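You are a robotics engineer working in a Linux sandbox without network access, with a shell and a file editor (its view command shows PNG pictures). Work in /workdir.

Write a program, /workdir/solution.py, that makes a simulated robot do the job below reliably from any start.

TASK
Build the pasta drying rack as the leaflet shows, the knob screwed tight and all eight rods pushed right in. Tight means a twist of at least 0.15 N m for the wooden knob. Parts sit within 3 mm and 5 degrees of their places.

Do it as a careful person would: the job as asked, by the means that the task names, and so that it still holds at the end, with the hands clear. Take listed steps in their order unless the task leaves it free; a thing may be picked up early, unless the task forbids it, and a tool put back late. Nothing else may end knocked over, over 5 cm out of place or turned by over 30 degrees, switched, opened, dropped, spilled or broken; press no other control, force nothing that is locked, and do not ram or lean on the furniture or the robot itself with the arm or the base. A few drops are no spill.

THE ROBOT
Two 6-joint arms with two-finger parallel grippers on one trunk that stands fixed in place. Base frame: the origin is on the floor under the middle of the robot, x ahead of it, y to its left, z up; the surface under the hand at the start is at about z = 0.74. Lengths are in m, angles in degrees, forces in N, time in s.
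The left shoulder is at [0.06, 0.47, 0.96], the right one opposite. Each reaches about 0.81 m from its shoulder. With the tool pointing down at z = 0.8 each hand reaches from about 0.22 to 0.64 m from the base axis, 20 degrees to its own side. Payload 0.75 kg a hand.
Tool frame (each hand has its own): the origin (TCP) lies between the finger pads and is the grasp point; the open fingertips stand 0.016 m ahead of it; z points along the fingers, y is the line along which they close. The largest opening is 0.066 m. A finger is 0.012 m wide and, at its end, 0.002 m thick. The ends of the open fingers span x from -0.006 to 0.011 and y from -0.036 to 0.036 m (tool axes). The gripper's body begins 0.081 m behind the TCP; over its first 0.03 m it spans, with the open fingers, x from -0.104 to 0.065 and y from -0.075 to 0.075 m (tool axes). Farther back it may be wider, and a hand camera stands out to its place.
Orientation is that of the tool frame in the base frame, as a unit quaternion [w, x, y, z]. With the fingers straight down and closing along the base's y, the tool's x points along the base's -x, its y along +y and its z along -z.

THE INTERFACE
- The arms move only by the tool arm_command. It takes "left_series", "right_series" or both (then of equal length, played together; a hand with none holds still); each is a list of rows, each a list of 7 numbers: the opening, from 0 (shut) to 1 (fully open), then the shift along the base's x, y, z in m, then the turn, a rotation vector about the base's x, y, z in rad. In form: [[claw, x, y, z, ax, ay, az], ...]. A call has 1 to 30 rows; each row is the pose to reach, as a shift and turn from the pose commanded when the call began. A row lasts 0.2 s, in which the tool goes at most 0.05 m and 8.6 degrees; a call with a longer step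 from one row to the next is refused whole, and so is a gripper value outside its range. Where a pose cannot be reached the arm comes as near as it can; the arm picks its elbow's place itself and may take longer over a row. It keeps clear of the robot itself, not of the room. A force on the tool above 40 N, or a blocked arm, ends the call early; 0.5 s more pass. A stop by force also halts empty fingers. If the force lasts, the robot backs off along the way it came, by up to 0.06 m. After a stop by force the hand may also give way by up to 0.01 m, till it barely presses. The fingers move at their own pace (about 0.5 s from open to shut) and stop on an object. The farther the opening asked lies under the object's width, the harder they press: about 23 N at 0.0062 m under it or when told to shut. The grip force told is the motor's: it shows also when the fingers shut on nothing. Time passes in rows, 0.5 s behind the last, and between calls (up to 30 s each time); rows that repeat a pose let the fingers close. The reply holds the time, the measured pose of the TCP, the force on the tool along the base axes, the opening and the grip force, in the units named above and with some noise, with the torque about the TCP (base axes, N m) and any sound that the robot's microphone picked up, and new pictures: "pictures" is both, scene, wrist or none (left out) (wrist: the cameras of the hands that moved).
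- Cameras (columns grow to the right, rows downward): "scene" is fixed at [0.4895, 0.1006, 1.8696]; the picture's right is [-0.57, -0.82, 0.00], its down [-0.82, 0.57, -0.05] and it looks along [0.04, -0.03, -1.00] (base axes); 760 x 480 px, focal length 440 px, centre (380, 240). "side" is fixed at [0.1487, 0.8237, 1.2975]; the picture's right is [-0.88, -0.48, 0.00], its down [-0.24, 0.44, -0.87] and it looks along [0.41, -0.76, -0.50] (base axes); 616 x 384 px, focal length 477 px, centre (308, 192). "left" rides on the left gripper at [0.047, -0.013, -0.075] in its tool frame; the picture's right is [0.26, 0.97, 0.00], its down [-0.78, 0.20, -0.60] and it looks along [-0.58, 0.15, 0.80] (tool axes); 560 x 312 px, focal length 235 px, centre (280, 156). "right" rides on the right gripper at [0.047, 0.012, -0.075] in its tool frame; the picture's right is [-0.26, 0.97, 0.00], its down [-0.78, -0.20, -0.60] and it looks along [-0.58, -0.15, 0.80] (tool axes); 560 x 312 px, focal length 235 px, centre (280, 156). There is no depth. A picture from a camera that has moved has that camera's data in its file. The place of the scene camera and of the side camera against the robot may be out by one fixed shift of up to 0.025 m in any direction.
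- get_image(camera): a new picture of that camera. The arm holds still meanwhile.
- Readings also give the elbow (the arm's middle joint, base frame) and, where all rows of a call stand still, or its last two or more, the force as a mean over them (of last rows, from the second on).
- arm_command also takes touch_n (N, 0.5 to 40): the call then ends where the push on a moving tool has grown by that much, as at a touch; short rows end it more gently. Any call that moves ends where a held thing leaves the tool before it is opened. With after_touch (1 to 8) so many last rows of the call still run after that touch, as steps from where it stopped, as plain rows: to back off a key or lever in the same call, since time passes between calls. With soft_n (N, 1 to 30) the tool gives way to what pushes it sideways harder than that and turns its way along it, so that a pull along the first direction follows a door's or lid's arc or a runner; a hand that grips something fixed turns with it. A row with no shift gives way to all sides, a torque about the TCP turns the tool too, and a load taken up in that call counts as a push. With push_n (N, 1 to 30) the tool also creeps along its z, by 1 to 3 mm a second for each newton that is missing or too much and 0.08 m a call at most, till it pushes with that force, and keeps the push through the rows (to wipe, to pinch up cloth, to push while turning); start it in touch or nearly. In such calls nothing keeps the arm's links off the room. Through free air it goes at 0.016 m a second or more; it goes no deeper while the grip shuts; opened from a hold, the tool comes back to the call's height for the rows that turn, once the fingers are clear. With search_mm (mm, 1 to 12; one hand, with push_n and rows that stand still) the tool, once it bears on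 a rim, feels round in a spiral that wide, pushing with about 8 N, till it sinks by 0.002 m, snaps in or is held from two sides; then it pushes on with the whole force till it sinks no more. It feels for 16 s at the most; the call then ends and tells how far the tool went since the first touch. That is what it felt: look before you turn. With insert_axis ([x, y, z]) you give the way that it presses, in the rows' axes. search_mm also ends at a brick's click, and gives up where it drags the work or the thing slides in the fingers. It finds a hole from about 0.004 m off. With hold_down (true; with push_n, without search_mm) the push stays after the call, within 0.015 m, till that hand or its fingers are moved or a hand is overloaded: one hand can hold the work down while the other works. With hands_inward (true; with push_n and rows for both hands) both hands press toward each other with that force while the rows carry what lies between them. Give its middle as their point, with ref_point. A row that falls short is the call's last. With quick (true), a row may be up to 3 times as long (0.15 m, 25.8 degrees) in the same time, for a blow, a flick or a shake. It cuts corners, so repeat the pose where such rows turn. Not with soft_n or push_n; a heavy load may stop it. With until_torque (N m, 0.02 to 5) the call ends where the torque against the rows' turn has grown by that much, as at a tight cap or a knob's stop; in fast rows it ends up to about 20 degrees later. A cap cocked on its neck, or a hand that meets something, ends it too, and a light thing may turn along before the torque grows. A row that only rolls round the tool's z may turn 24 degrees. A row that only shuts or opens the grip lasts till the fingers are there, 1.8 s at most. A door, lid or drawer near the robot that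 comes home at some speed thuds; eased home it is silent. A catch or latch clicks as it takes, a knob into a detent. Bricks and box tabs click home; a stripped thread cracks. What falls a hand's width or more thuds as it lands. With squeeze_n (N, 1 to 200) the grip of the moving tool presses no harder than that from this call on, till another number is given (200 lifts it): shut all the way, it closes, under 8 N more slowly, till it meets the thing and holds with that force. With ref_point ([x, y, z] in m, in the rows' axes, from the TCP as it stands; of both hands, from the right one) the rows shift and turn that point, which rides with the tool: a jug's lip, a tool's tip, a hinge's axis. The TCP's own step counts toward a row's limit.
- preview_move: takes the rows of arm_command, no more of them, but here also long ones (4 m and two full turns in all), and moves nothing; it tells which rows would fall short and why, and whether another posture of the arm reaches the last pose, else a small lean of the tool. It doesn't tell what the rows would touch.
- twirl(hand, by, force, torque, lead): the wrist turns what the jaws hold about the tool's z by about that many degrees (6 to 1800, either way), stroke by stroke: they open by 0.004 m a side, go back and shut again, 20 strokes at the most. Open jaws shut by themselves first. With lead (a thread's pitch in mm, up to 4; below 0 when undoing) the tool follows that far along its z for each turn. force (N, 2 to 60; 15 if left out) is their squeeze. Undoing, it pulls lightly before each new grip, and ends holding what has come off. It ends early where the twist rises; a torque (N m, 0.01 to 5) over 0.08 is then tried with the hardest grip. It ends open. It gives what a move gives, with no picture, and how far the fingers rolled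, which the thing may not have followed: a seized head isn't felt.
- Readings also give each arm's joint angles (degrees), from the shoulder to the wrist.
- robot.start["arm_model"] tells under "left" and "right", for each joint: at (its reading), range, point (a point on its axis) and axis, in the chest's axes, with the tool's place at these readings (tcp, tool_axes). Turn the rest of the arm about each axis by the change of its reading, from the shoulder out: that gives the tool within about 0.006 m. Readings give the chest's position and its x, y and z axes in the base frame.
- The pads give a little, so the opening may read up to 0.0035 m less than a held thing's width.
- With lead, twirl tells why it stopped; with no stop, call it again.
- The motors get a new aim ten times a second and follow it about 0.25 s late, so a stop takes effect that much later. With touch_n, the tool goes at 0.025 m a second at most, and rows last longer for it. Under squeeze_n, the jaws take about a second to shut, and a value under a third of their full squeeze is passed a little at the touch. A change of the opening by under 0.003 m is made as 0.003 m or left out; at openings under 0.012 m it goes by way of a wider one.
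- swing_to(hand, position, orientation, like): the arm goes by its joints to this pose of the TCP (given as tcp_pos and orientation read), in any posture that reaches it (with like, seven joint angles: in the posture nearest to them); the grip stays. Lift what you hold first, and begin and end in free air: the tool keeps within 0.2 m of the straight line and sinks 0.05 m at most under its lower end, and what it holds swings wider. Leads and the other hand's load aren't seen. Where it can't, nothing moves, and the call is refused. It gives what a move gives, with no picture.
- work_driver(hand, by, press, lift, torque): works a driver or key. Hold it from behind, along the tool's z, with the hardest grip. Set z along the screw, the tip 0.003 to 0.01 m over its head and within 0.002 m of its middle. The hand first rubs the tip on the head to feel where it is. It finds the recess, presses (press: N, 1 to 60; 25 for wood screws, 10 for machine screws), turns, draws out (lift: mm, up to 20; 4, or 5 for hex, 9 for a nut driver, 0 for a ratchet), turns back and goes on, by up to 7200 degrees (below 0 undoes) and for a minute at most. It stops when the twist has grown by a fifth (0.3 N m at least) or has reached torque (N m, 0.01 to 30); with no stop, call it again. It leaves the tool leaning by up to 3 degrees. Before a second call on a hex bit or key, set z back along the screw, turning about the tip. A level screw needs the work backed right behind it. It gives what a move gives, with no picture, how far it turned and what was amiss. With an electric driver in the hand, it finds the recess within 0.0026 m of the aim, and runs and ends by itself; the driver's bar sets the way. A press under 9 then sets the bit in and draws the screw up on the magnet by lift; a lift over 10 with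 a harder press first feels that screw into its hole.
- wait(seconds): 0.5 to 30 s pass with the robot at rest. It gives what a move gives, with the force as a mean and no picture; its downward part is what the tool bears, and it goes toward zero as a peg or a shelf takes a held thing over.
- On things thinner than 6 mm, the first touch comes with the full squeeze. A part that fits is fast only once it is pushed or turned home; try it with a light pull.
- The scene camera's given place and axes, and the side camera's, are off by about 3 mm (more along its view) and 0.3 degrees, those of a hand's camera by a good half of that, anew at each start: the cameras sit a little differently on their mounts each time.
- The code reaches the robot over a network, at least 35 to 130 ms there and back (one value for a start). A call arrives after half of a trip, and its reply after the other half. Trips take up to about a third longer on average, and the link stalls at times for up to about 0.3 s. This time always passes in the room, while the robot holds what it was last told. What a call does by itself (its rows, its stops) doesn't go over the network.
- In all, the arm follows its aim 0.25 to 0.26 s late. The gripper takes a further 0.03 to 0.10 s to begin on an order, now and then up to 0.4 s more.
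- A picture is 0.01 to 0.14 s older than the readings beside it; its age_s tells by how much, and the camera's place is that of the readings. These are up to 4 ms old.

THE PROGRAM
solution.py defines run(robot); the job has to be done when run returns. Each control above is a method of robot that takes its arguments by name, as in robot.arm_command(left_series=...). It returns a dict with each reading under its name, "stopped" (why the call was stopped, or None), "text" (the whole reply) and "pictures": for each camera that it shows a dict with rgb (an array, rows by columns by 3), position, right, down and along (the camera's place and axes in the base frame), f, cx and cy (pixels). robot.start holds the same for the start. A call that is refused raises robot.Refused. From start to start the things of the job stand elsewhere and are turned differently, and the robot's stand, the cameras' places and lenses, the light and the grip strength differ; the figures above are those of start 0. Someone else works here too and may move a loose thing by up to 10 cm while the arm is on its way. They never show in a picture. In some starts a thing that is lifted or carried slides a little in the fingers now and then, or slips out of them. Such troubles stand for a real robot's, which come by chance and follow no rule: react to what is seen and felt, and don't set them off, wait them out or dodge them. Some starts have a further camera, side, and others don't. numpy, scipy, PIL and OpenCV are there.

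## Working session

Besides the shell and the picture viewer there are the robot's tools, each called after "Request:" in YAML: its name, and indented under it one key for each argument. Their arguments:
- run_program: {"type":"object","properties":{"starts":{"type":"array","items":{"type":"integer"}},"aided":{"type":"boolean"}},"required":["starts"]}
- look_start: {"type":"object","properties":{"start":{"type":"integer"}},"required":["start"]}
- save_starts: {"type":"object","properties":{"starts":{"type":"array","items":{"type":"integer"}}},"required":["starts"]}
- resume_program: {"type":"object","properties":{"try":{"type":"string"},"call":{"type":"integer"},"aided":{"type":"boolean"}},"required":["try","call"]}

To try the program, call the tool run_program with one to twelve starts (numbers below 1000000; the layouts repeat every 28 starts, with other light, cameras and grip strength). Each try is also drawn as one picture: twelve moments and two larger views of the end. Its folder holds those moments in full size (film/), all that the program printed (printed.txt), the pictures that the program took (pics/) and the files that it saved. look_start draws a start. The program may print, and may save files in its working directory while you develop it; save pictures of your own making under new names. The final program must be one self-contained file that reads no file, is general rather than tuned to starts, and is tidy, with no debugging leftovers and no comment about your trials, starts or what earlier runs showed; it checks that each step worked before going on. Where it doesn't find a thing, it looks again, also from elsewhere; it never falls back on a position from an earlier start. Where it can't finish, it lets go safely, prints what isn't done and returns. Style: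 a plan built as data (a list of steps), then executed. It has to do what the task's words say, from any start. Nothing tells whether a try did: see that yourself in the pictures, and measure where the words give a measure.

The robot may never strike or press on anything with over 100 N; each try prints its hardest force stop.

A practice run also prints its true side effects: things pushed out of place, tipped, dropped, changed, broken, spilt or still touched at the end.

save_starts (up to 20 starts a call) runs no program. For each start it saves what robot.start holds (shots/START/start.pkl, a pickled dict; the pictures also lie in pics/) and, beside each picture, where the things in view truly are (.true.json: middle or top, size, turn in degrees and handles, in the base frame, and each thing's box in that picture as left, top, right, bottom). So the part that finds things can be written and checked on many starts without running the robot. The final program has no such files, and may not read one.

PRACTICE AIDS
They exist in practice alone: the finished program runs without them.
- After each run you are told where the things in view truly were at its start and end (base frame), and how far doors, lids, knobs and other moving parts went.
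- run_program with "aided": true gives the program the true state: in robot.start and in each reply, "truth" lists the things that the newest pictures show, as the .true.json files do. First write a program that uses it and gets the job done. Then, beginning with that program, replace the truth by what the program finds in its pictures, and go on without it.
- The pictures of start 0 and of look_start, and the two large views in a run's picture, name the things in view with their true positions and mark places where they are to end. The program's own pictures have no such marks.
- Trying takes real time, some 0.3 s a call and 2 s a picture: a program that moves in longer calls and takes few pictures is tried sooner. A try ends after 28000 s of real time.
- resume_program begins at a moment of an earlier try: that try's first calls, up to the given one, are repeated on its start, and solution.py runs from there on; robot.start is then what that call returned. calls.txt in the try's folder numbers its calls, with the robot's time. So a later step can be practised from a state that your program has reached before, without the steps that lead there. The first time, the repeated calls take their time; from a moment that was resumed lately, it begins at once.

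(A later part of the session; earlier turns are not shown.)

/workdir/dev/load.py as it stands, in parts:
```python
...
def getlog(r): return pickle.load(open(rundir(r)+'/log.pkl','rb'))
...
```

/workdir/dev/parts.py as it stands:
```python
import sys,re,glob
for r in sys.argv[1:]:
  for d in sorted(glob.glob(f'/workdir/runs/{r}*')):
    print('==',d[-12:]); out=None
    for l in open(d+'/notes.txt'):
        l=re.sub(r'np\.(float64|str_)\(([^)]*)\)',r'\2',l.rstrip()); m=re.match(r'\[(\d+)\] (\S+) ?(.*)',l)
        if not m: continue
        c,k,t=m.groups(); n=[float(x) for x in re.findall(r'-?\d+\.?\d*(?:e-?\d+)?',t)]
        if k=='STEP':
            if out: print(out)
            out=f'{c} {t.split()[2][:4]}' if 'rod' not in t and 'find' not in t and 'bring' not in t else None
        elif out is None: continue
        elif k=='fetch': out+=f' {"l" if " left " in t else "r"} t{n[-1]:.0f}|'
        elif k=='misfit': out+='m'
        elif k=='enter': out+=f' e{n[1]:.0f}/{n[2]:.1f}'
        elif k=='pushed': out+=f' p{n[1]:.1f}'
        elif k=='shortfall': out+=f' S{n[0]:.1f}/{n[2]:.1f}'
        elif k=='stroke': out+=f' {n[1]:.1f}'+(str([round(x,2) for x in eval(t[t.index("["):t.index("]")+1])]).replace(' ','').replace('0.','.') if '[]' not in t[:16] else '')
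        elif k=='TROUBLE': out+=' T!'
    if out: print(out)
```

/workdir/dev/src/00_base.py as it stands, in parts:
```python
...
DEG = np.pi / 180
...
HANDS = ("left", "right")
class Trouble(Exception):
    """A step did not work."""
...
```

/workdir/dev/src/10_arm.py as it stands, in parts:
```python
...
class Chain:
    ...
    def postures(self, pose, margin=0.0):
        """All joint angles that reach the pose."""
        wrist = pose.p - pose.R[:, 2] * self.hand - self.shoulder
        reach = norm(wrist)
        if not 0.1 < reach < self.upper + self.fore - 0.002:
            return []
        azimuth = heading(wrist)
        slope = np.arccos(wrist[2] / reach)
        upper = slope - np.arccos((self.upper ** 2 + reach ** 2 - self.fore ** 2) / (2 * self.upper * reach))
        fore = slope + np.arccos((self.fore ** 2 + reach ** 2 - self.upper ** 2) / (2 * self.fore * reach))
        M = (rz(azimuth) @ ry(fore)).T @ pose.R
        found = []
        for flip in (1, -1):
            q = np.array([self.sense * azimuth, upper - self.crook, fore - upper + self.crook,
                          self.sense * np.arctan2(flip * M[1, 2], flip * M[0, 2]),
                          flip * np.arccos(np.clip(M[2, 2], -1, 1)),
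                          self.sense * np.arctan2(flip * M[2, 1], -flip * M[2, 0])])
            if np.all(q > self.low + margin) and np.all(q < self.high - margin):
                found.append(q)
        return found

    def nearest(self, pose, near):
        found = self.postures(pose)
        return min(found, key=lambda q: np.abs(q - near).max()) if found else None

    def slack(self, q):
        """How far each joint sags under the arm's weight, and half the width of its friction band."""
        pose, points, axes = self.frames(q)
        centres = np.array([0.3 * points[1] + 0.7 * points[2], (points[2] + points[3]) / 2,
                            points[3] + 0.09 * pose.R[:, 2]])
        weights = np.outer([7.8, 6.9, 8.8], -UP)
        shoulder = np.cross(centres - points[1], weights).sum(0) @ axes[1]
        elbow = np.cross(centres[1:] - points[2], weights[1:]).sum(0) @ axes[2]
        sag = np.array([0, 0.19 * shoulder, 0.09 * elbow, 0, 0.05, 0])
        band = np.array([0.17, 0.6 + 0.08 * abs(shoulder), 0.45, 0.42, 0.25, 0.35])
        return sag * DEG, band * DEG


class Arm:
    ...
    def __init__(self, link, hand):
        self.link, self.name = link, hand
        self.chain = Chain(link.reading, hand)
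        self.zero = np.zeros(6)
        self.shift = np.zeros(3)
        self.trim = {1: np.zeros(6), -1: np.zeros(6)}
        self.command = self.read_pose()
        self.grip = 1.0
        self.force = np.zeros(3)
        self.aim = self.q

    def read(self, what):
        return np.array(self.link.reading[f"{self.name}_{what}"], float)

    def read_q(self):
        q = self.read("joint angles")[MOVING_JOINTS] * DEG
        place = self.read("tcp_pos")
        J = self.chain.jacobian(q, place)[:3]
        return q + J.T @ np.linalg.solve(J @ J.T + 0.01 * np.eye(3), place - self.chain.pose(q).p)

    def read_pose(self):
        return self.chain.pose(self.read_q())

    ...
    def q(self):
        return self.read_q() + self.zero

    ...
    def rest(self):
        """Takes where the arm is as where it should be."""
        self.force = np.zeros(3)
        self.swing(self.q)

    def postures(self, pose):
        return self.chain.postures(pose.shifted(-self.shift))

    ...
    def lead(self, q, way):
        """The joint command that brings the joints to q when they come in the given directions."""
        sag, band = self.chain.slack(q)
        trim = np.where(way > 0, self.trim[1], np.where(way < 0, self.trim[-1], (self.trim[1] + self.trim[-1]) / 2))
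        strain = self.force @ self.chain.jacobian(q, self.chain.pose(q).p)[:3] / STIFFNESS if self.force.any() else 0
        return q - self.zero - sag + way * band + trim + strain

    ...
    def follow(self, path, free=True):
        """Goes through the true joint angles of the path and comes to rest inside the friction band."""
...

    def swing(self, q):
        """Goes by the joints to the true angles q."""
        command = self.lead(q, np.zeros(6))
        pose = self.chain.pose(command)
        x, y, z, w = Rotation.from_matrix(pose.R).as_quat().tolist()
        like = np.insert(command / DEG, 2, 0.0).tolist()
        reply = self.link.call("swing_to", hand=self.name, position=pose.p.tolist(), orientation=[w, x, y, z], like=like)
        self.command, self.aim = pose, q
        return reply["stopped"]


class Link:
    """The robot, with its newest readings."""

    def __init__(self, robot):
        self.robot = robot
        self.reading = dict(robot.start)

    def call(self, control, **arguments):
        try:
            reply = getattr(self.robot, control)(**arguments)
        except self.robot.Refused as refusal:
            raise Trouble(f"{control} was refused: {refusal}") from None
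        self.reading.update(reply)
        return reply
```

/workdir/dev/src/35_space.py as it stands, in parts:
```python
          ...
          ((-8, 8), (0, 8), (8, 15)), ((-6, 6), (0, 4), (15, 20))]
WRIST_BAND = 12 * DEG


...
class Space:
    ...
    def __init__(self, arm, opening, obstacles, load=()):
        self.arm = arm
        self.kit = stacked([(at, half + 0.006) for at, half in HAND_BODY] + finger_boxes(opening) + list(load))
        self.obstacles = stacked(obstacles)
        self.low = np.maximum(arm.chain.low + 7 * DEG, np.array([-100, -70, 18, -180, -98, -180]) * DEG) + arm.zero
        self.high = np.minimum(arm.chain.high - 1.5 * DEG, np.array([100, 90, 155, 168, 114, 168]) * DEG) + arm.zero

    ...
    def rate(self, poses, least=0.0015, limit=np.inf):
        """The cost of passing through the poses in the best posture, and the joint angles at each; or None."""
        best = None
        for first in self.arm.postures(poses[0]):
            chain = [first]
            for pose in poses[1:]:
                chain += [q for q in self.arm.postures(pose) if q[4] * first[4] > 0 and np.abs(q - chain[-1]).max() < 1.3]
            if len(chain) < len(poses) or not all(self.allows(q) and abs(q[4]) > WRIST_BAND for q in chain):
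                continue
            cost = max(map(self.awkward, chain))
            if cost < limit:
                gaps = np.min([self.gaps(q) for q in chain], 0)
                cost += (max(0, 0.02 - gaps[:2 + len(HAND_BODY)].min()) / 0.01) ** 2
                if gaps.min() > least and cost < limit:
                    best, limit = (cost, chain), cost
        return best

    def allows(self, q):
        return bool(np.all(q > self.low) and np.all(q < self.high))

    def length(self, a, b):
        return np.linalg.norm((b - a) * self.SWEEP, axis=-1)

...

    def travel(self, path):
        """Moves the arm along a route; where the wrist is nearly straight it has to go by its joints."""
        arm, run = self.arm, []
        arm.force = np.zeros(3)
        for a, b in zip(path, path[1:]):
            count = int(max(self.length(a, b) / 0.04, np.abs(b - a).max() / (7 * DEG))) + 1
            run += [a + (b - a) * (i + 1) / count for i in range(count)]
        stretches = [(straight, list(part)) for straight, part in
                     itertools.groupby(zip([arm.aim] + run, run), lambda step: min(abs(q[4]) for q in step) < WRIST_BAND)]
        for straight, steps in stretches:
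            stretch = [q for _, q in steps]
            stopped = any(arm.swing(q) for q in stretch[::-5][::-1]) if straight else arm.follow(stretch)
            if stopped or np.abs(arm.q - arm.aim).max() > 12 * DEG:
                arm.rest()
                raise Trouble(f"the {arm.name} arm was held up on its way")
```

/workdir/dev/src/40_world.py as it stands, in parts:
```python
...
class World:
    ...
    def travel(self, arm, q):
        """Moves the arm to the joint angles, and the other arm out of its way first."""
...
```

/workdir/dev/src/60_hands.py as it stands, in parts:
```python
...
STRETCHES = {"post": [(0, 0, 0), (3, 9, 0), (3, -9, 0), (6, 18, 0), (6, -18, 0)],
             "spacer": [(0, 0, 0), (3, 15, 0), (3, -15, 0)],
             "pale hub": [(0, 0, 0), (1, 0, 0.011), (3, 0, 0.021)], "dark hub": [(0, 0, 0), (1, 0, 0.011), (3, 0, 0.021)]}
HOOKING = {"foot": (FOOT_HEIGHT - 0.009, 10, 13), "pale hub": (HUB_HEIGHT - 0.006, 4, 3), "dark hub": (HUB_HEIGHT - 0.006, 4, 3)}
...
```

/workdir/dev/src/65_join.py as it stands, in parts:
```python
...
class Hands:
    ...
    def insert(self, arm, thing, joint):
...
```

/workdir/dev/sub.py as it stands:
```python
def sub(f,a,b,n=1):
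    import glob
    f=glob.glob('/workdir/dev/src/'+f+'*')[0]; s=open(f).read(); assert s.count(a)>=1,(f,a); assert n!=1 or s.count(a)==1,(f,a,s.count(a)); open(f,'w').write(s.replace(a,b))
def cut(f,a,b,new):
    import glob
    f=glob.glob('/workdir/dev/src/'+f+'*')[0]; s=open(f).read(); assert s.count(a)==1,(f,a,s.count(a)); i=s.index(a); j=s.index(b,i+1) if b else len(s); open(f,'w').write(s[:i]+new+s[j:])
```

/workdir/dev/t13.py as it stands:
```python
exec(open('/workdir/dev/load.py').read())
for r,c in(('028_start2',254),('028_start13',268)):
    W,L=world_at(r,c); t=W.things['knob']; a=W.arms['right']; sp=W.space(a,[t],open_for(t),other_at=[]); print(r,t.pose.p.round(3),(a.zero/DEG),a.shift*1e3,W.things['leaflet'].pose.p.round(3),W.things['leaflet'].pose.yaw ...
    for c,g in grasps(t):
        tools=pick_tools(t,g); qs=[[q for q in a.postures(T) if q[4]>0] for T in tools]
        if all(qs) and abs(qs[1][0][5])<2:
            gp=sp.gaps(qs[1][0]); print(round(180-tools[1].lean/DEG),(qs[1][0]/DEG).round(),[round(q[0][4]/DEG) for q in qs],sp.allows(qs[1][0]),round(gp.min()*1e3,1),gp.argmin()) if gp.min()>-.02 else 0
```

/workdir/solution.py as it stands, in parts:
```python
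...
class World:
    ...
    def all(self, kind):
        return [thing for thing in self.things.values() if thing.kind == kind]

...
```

```bash
cd /workdir; python3 dev/parts.py 028 2>&1 | cut -c1-220; grep -h -A1 "TROUBLE\|STOP" runs/028_*/notes.txt | grep "TROUBLE\|STOP" | cut -c1-230 | sort | uniq | head -30; python3 dev/t13.py | cut -c1-150
```

```text
== s/028_start0
62 post l t80|mm e-10/1.9 p1.0 S0.1/0.5
103 pale l t40|mmm e-10/1.2 p-0.1 S0.2/0.2
166 spac r t35|mm e-7/0.9 p-0.1 S0.7/0.5
198 dark l t40|mm e-12/0.7 p0.1 S0.3/0.3
236 knob r t40|mmm e-2/2.6 e-2/2.6 e-2/0.7 e-3/2.5 p-1.7 S-2.7/0.5
287 knob 244.4 243.6 242.8 241.9 241.2 240.4 239.6 238.6[.33]
== /028_start13
67 post l t50|mm e-7/1.0 p1.0 S0.1/0.5
102 pale r t35| T!mmmm e-7/0.3 p2.4 p1.1 S1.4/1.2
197 spac r t45|mmm e-5/0.7 p0.8 S0.1/0.8
240 dark l t40|mm e-9/0.9 p-0.3 S-0.3/0.4
268 knob T! T! T! T!
== /028_start17
60 post l t80|mmm e0/4.0 e1/4.4 e0/4.0 e1/4.3 e1/3.8 e1/4.1mmmm e0/2.1 e0/1.9 e0/2.8 e0/2.8 e0/2.4 e0/2.6mmmm e0/3.5 e0/3.2 e0/3.3 e0/3.3 e0/3.0 e0/3.4mm e-8/0.6 p2.5 p0.7 S0.0/0.4
216 pale r t40|mm e-10/2.0 p0.7 S0.5/0.6
251 spac r t40|mmmm e-6/1.0 p-0.3 S0.5/0.4
312 dark l t45|mm e-8/0.2 p0.7 S0.1/0.3
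346 knob r t40|mmmm e-7/1.4 p-2.8 S-2.4/0.7
411 knob 245.0 243.6 242.9 241.6 241.0 241.0 241.0 241.0[.24,.4]
== s/028_start2
53 post l t80|mmm e1/3.1 e0/4.0 e0/5.4 e0/5.6 e0/4.1 e0/5.5mmmm e-8/0.4 p1.4 S0.2/0.2
139 pale l t35|mmm e-8/0.4 p-0.4 S-0.8/0.6
186 spac r t45|mmm e-4/1.7 p0.4 S1.6/0.6
223 dark l t40|mmm e-9/0.5 p0.1 S0.1/0.5
254 knob T! T! T! T!
== /028_start20
82 post l t30|mmmm e-8/1.0 p1.6 S0.2/0.5
141 pale l t20|mmmm e-6/1.1 p0.4 S0.7/0.5
210 spac l t35|mm e-8/1.1 p0.3 S0.5/0.3
248 dark l t45|mm e-9/0.3 p0.4 S-0.3/0.3
285 knob r t50|mmmm e-1/1.6 e-1/0.9 e-5/2.0 p-2.2 S-2.4/1.0
349 knob 243.9 243.7 242.7 241.9 241.1 240.5 239.6 238.7[.35]
== s/028_start4
62 post l t80|mm e-7/0.9 p1.2 S0.3/0.5
92 pale r t30|mmm e-10/1.8 p0.0 S-0.4/0.3
136 spac r t35|mm e-11/0.2 p-0.9 S-0.3/0.5
165 dark l t35|mm e-9/0.7 p0.6 S-0.1/0.2
195 knob r t10|mm e-4/0.6 p0.0 S-2.0/0.4
230 knob 243.8 242.8 242.6 241.1 240.1 241.3 238.9 237.9[.36]
[1047] TROUBLE swing_to was refused: it found no way there; nothing moved
[141] TROUBLE swing_to was refused: it found no way there; nothing moved
[255] TROUBLE the knob is out of reach
[265] TROUBLE the knob is out of reach
[269] TROUBLE the knob is out of reach
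[271] TROUBLE the knob is out of reach
[277] TROUBLE the knob is out of reach
[280] TROUBLE the knob is out of reach
[286] TROUBLE the knob is out of reach
[292] TROUBLE the knob is out of reach
[339] STOP arm_command stopped in row 5 (right hand): the torque grew by the amount asked; the commanded pose is now the measured one
[405] STOP arm_command stopped in row 5 (left hand): the torque grew by the amount asked; the commanded pose is now the measured one
[459] STOP arm_command stopped in row 5 (left hand): the torque grew by the amount asked; the commanded pose is now the measured one
[490] TROUBLE swing_to was refused: it found no way there; nothing moved
[525] STOP arm_command stopped in row 5 (left hand): the torque grew by the amount asked; the commanded pose is now the measured one
[584] TROUBLE swing_to was refused: it found no way there; nothing moved
[718] TROUBLE the rod 2 does not go right home
[720] TROUBLE the rod 1 and its place are not both to be seen
[846] TROUBLE the rod 6 does not go in
[891] TROUBLE the rod 4 is not where it was
[945] TROUBLE the rod 4 is not in its place
028_start2 [ 0.77 -0.31  0.74] [-0.63  0.16 -0.28  1.43  0.28 -4.64] [-5.29  2.77  1.76] [0.61 0.01 0.74] -10.332177879574393
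50 [ 16.  68.  46. -36.  20.  44.] [18, 20, 24] True 0.3 2
55 [ 16.  67.  51. -60.  15.  68.] [14, 15, 17] True 1.1 2
60 [ 16.  67.  55. -94.  14. 102.] [15, 14, 14] True -4.4 6
45 [11. 69. 42.  6. 25. -8.] [21, 25, 29] False 8.3 11
50 [ 11.  67.  49.  11.  15. -13.] [12, 15, 19] True 8.7 11
55 [ 11.  66.  54.  30.   6. -32.] [4, 6, 10] True 4.5 6
50 [  7.  70.  43.  42.  26. -54.] [24, 26, 29] False 8.7 11
55 [  7.  69.  48.  62.  21. -74.] [21, 21, 23] False 4.5 6
60 [  7.  69.  52.  85.  20. -97.] [21, 20, 21] True -4.4 6
55 [  16.   67.   51.  -60.   15. -112.] [14, 15, 17] True -16.2 4
55 [  7.  69.  48.  62.  21. 106.] [21, 21, 23] False -16.2 4
028_start13 [ 0.74 -0.18  0.74] [ 0.19  0.18 -0.37  1.02 -0.76  1.79] [ 3.65 -2.4   0.31] [0.69 0.12 0.74] -12.145768100270462
50 [ 26.  69.  43. -25.  20.  30.] [16, 20, 23] False 8.7 11
55 [ 26.  68.  49. -46.  12.  52.] [11, 12, 15] True 4.5 6
60 [ 26.  68.  53. -91.   9.  97.] [10, 9, 10] True -4.4 6
50 [ 21.  69.  44.  21.  19. -26.] [15, 19, 22] False 8.7 16
55 [ 21.  68.  49.  42.  11. -46.] [9, 11, 14] True 4.5 6
60 [ 21.  68.  53.  95.   8. -99.] [9, 8, 8] True -4.4 6
```

```bash
cd /workdir/dev; cat > e_2.py <<'E'
from sub import *
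# ---- arm: rest falls back; no wrist flips
sub('10_','''        self.force = np.zeros(3)
        self.swing(self.q)
''','''        self.force, self.aim = np.zeros(3), self.q
        pose, like = self.chain.pose(self.lead(self.aim, np.zeros(6))), np.insert(self.read_q() / DEG, 2, 0.0)
        x, y, z, w = Rotation.from_matrix(pose.R).as_quat().tolist()
        try:
            self.link.call("swing_to", hand=self.name, position=pose.p.tolist(), orientation=[w, x, y, z], like=like.tolist())
            self.command = pose
        except Trouble:
            self.command = self.read_pose()
''')
cut('10_','''
    def swing(self, q):''','''

class Link:''','')
cut('10_','''        found = []
        for flip in (1, -1):''','''    def slack(self''','''        q = np.array([self.sense * azimuth, upper - self.crook, fore - upper + self.crook,
                      self.sense * np.arctan2(M[1, 2], M[0, 2]), np.arccos(np.clip(M[2, 2], -1, 1)),
                      self.sense * np.arctan2(M[2, 1], -M[2, 0])])
        return [q] if np.all(q > self.low + margin) and np.all(q < self.high - margin) else []

    def nearest(self, pose, near):
        found = self.postures(pose)
        return min(found, key=lambda q: np.abs(q - near).max()) if found else None

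''')
sub('35_','''np.array([-100, -70, 18, -180, -98, -180]) * DEG) + arm.zero''','''np.array([-100, -70, 18, -180, 12, -180]) * DEG) + arm.zero''')
sub('35_','''arm.chain.high - 1.5 * DEG''','''arm.chain.high - DEG''')
sub('35_','''WRIST_BAND = 12 * DEG
''','')
sub('35_','''not all(self.allows(q) and abs(q[4]) > WRIST_BAND for q in chain)''','''not all(map(self.allows, chain))''')
cut('35_','''    def travel(self, path):''',None,'''    def travel(self, path):
        arm, run = self.arm, []
        for a, b in zip(path, path[1:]):
            count = int(max(self.length(a, b) / 0.04, np.abs(b - a).max() / (7 * DEG))) + 1
            run += [a + (b - a) * (i + 1) / count for i in range(count)]
        arm.force = np.zeros(3)
        arm.follow(run)
        if np.abs(arm.q - arm.aim).max() > 12 * DEG:
            arm.rest()
            raise Trouble(f"the {arm.name} arm was held up on its way")
''')
sub('60_','''             "spacer": [(0, 0, 0), (3, 15, 0), (3, -15, 0)],
''','''             "spacer": [(0, 0, 0), (3, 15, 0), (3, -15, 0)], "knob": [(0, 0, 0), (1, 0, 0.004), (3, 0, 0.007)],
''')
E
cp -r src src_ctx6; python3 e_2.py; cat dry.py; grep -h "joint angles" /dev/null; python3 - <<'E'
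exec(open('/workdir/dev/load.py').read())
for r in ('028_start0','028_start4','028_start17','028_start20','028_start2','028_start13'):
    L=getlog(r); Q=np.array([x[2][h+'_joint angles'] for x in L for h in HANDS if h+'_joint angles' in x[2]]); print(r,Q.min(0),Q.max(0),(Q[:,5]<0).sum())
print(L[0][2]['arm_model']['left']['range'])
E
```

```text
# dry.py a b : whole plan with an ideal robot and perfect perception
exec(open('/workdir/dev/load.py').read())
import types
VERB=len(sys.argv)>3
N=[]
def note(*a):
    N.append(a)
    if VERB and a[0] not in('settle','misfit','enter','pushed','turn','closed','shortfall','dragged','inspect'): print('   ',*a)
def keep_fit(*a): pass
def checkpoint(*a): pass
def servo_log(*a): pass
def truth_of(*a): return None
Chain.slack=lambda s,q:(np.zeros(6),np.zeros(6))
STIFFNESS=np.full(6,1e9)
class Fake:
    class Refused(Exception): pass
    def __init__(s,st):
        s.start=dict(st); s.r=dict(st); s.t=0; s.calls=0; s.pics=0; s.turned=0
        s.ch={h:Chain(st,h) for h in HANDS}; s.q={h:np.array(st[h+'_joint angles'])[MOVING_JOINTS]*DEG for h in HANDS}; s.g={h:1. for h in HANDS}
    def reply(s,dt):
        s.t+=dt+.6; s.calls+=1; r={'stopped':None,'time_s':s.t}
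        for h in HANDS:
            r[h+'_joint angles']=np.insert(s.q[h]/DEG,2,0); r[h+'_tcp_pos']=s.ch[h].pose(s.q[h]).p
            r[h+'_moment']=[0,0,.3 if s.turned>7*2*np.pi else 0]
        return r
    def arm_command(s,**k):
        h=[h for h in HANDS if h+'_series' in k][0]; rows=np.array(k[h+'_series']); P=s.ch[h].pose(s.q[h]); q0=s.q[h]
        for row in rows:
            q=s.ch[h].nearest(Pose(P.p+row[1:4],turn(row[4:])@P.R),s.q[h])
            if q is None or np.abs(q-s.q[h]).max()>1: print('BAD ROW',h,s.q[h]/DEG,q); q=s.q[h] if q is None else q
            s.q[h]=q
        if s.g[h]==0 and np.abs(q0-s.q[h])[:5].max()<.01 and s.W.things['knob'].carrier is s.W.things['post']: s.turned+=abs(q0[5]-s.q[h][5])
        r=s.reply(.2*len(rows))
        if rows[-1,0]!=s.g[h]:
            s.g[h]=rows[-1,0]; r[h+'_opening']=s.g[h]*.066
            if s.g[h]==0:
                p=s.ch[h].pose(s.q[h])((0,0,.008)); t=min((t for t in s.W.things.values() if t.kind in WIDTHS),key=lambda t:min(norm(t.pose((0,0,z))-p) for z in GRIP_POINTS[t.kind]))
                r[h+'_opening']=WIDTHS[t.kind]-.001 if min(norm(t.pose((0,0,z))-p) for z in GRIP_POINTS[t.kind])<.025 else 0
        return r
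    def swing_to(s,hand,position,orientation,like):
        s.q[hand]=np.array(like)[MOVING_JOINTS]*DEG; return s.reply(1.5)
def shoot(s,n): s.link.robot.pics+=1; return types.SimpleNamespace(name=n)
World.shoot=shoot; World.view=lambda s,v:v
def locate(s,views,things,wide=1):
    return types.SimpleNamespace(match={t.name:1 for t in things},seen={t.name:99 for t in things},places={t:t.seat if t.name=='knob' and t.seat and not t.arm else t.place for t in things})
World.locate=locate; Lookout.review=lambda s:None
def dry(k):
    st=pickle.load(open(f'/workdir/shots/{k}/start.pkl','rb')); F=Fake(st); W=World(Link(F)); F.W=W
    TT={}
    for f in glob.glob(f'/workdir/shots/{k}/pics/*.true.json'):
        for t in json.load(open(f))['things']: TT[t['name'],tuple(t['centre'])]=t
    T=truth_things([t for t in TT.values() if t['name']!='leaflet'])
    def survey(s):
        W.things={n:Thing(n,P) for n,P in T.items() if n in SHAPES or n[:3] in('rod','res')}
        v=View(st['pictures']['scene'],W.overhead); W.things['leaflet']=Thing('leaflet',Search(v,'leaflet').best()[1])
        for a in W.arms.values(): a.rest(); W.park(a)
    Lookout.survey=survey; N.clear(); t0=time.process_time()
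    if len(T)<17: print(k,'only',sorted(T)); return
    try: build(Rack(W),PLAN)
    except Exception: print(traceback.format_exc()[-900:])
    print(k,'cpu',round(time.process_time()-t0),'sim',round(F.t),'calls',F.calls,'pics',F.pics,'foot',W.things['foot'].pose.p[:2],[a[3] for a in N if a[0]=='drag'],[a[1] for a in N if a[0]=='shift'],'fetch',[a[1:3] for a in N if a[0]=='fetch' and a[2]>3],'vant',[a[2] for a in N if a[0]=='vantage' and a[2]>7],set(str(a[1]) for a in N if a[0]=='TROUBLE'),flush=True)
if __name__=='__main__':
  for k in (range(int(sys.argv[1]),int(sys.argv[2])) if ',' not in sys.argv[1] else eval(sys.argv[1])): dry(k)
028_start0 [ -11.2  -48.9    0.    31.4  -85.7   15.2 -150.8] [ 97.3  66.8   0.  139.2 132.1 102.1 150.3] 0
028_start4 [ -14.2  -49.5    0.    40.2 -161.1  -55.  -150.4] [ 91.3  66.    0.  142.2 117.7 103.8 150. ] 23
028_start17 [ -13.   -47.7    0.    34.5 -154.3  -78.5 -154.6] [ 94.5  67.    0.  131.  112.9 100.6 150.1] 71
028_start20 [ -42.6  -50.4    0.    33.4 -132.9  -46.8 -156.1] [ 97.8  67.3   0.  136.   83.9 101.4 150.2] 66
028_start2 [ -11.1  -48.2    0.    23.5 -110.7   26.4 -151.5] [ 86.3  61.7   0.  130.8 115.9  95.6 145.7] 0
028_start13 [ -34.1  -48.9    0.    22.3  -59.6  -49.1 -151.4] [ 77.   67.3   0.  135.7 147.1  96.7 137.7] 14
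[[-175.0, 175.0], [-104.0, 70.0], [0.0, 0.0], [2.0, 178.0], [-175.0, 175.0], [-105.0, 126.0], [-175.0, 175.0]]
```

```bash
cd /workdir/dev; export OMP_NUM_THREADS=1; (python3 dry.py 0 14 2>&1 | cut -c1-330 > /tmp/d1.txt &); python3 dry.py 14 28 2>&1 | cut -c1-330 > /tmp/d2.txt; sleep 30; cat /tmp/d1.txt /tmp/d2.txt | grep -v "^The rack is built" | sed 's/np.float64//g'
```

```text
0 cpu 32 sim 916 calls 363 pics 190 foot [0.32 0.07] [[]] ['pale hub'] fetch [('knob', 3.2)] vant [] set()
1 cpu 33 sim 874 calls 347 pics 188 foot [0.3  0.06] [[]] [] fetch [] vant [7.3] set()
2 cpu 32 sim 825 calls 331 pics 186 foot [0.38 0.1 ] [] [] fetch [('knob', 5.8), ('rod 6', 3.8)] vant [8.7] set()
3 cpu 34 sim 909 calls 360 pics 192 foot [ 0.34 -0.09] [['spacer'], []] [] fetch [] vant [] set()
4 cpu 35 sim 873 calls 349 pics 188 foot [ 0.32 -0.07] [[]] [] fetch [('dark hub', 5.4)] vant [] set()
5 cpu 33 sim 894 calls 351 pics 188 foot [0.34 0.09] [[]] [] fetch [('dark hub', 3.7)] vant [] set()
6 cpu 32 sim 798 calls 327 pics 186 foot [ 0.38 -0.11] [] [] fetch [('dark hub', 7.6), ('rod 1', 4.1)] vant [9.0] set()
7 cpu 26 sim 854 calls 345 pics 188 foot [0.32 0.07] [[]] [] fetch [] vant [] set()
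8 cpu 28 sim 877 calls 347 pics 188 foot [0.32 0.07] [[]] [] fetch [] vant [] set()
9 cpu 27 sim 851 calls 345 pics 188 foot [0.32 0.07] [[]] [] fetch [('dark hub', 3.7)] vant [] set()
10 cpu 29 sim 859 calls 348 pics 188 foot [0.3  0.06] [[]] [] fetch [] vant [] set()
11 cpu 32 sim 874 calls 348 pics 188 foot [0.34 0.09] [[]] [] fetch [('rod 3', 3.3)] vant [] set()
12 cpu 30 sim 876 calls 348 pics 188 foot [0.34 0.09] [[]] [] fetch [('dark hub', 5.8)] vant [] set()
13 cpu 33 sim 909 calls 363 pics 190 foot [0.32 0.11] [[]] ['pale hub'] fetch [('knob', 6.5), ('rod 5', 3.1)] vant [8.9, 7.9] set()
14 cpu 38 sim 876 calls 349 pics 188 foot [0.34 0.09] [[]] [] fetch [] vant [] set()
15 cpu 41 sim 925 calls 363 pics 192 foot [ 0.32 -0.07] [['spacer'], []] [] fetch [] vant [] set()
16 cpu 32 sim 873 calls 349 pics 188 foot [0.3  0.06] [[]] [] fetch [] vant [10.2] set()
17 cpu 33 sim 878 calls 349 pics 188 foot [0.32 0.07] [[]] [] fetch [('post', 6.6)] vant [] set()
18 cpu 36 sim 910 calls 364 pics 190 foot [0.32 0.07] [[]] ['pale hub'] fetch [] vant [] set()
19 cpu 34 sim 864 calls 348 pics 188 foot [ 0.32 -0.07] [[]] [] fetch [] vant [] set()
20 cpu 33 sim 900 calls 358 pics 192 foot [0.34 0.09] [['pale hub'], []] [] fetch [] vant [] set()
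21 cpu 31 sim 880 calls 347 pics 188 foot [ 0.32 -0.07] [[]] [] fetch [] vant [] set()
22 cpu 30 sim 891 calls 353 pics 188 foot [ 0.32 -0.07] [[]] [] fetch [] vant [7.9] set()
23 cpu 32 sim 867 calls 351 pics 188 foot [0.32 0.07] [[]] [] fetch [] vant [] set()
24 cpu 34 sim 889 calls 350 pics 188 foot [ 0.32 -0.07] [[]] [] fetch [] vant [] set()
25 cpu 34 sim 872 calls 349 pics 188 foot [ 0.3  -0.06] [[]] [] fetch [] vant [8.0] set()
26 cpu 34 sim 946 calls 374 pics 192 foot [ 0.32 -0.07] [[]] ['pale hub', 'dark hub'] fetch [] vant [7.4] set()
27 cpu 33 sim 922 calls 366 pics 192 foot [0.32 0.07] [['dark hub'], []] [] fetch [] vant [] set()
```

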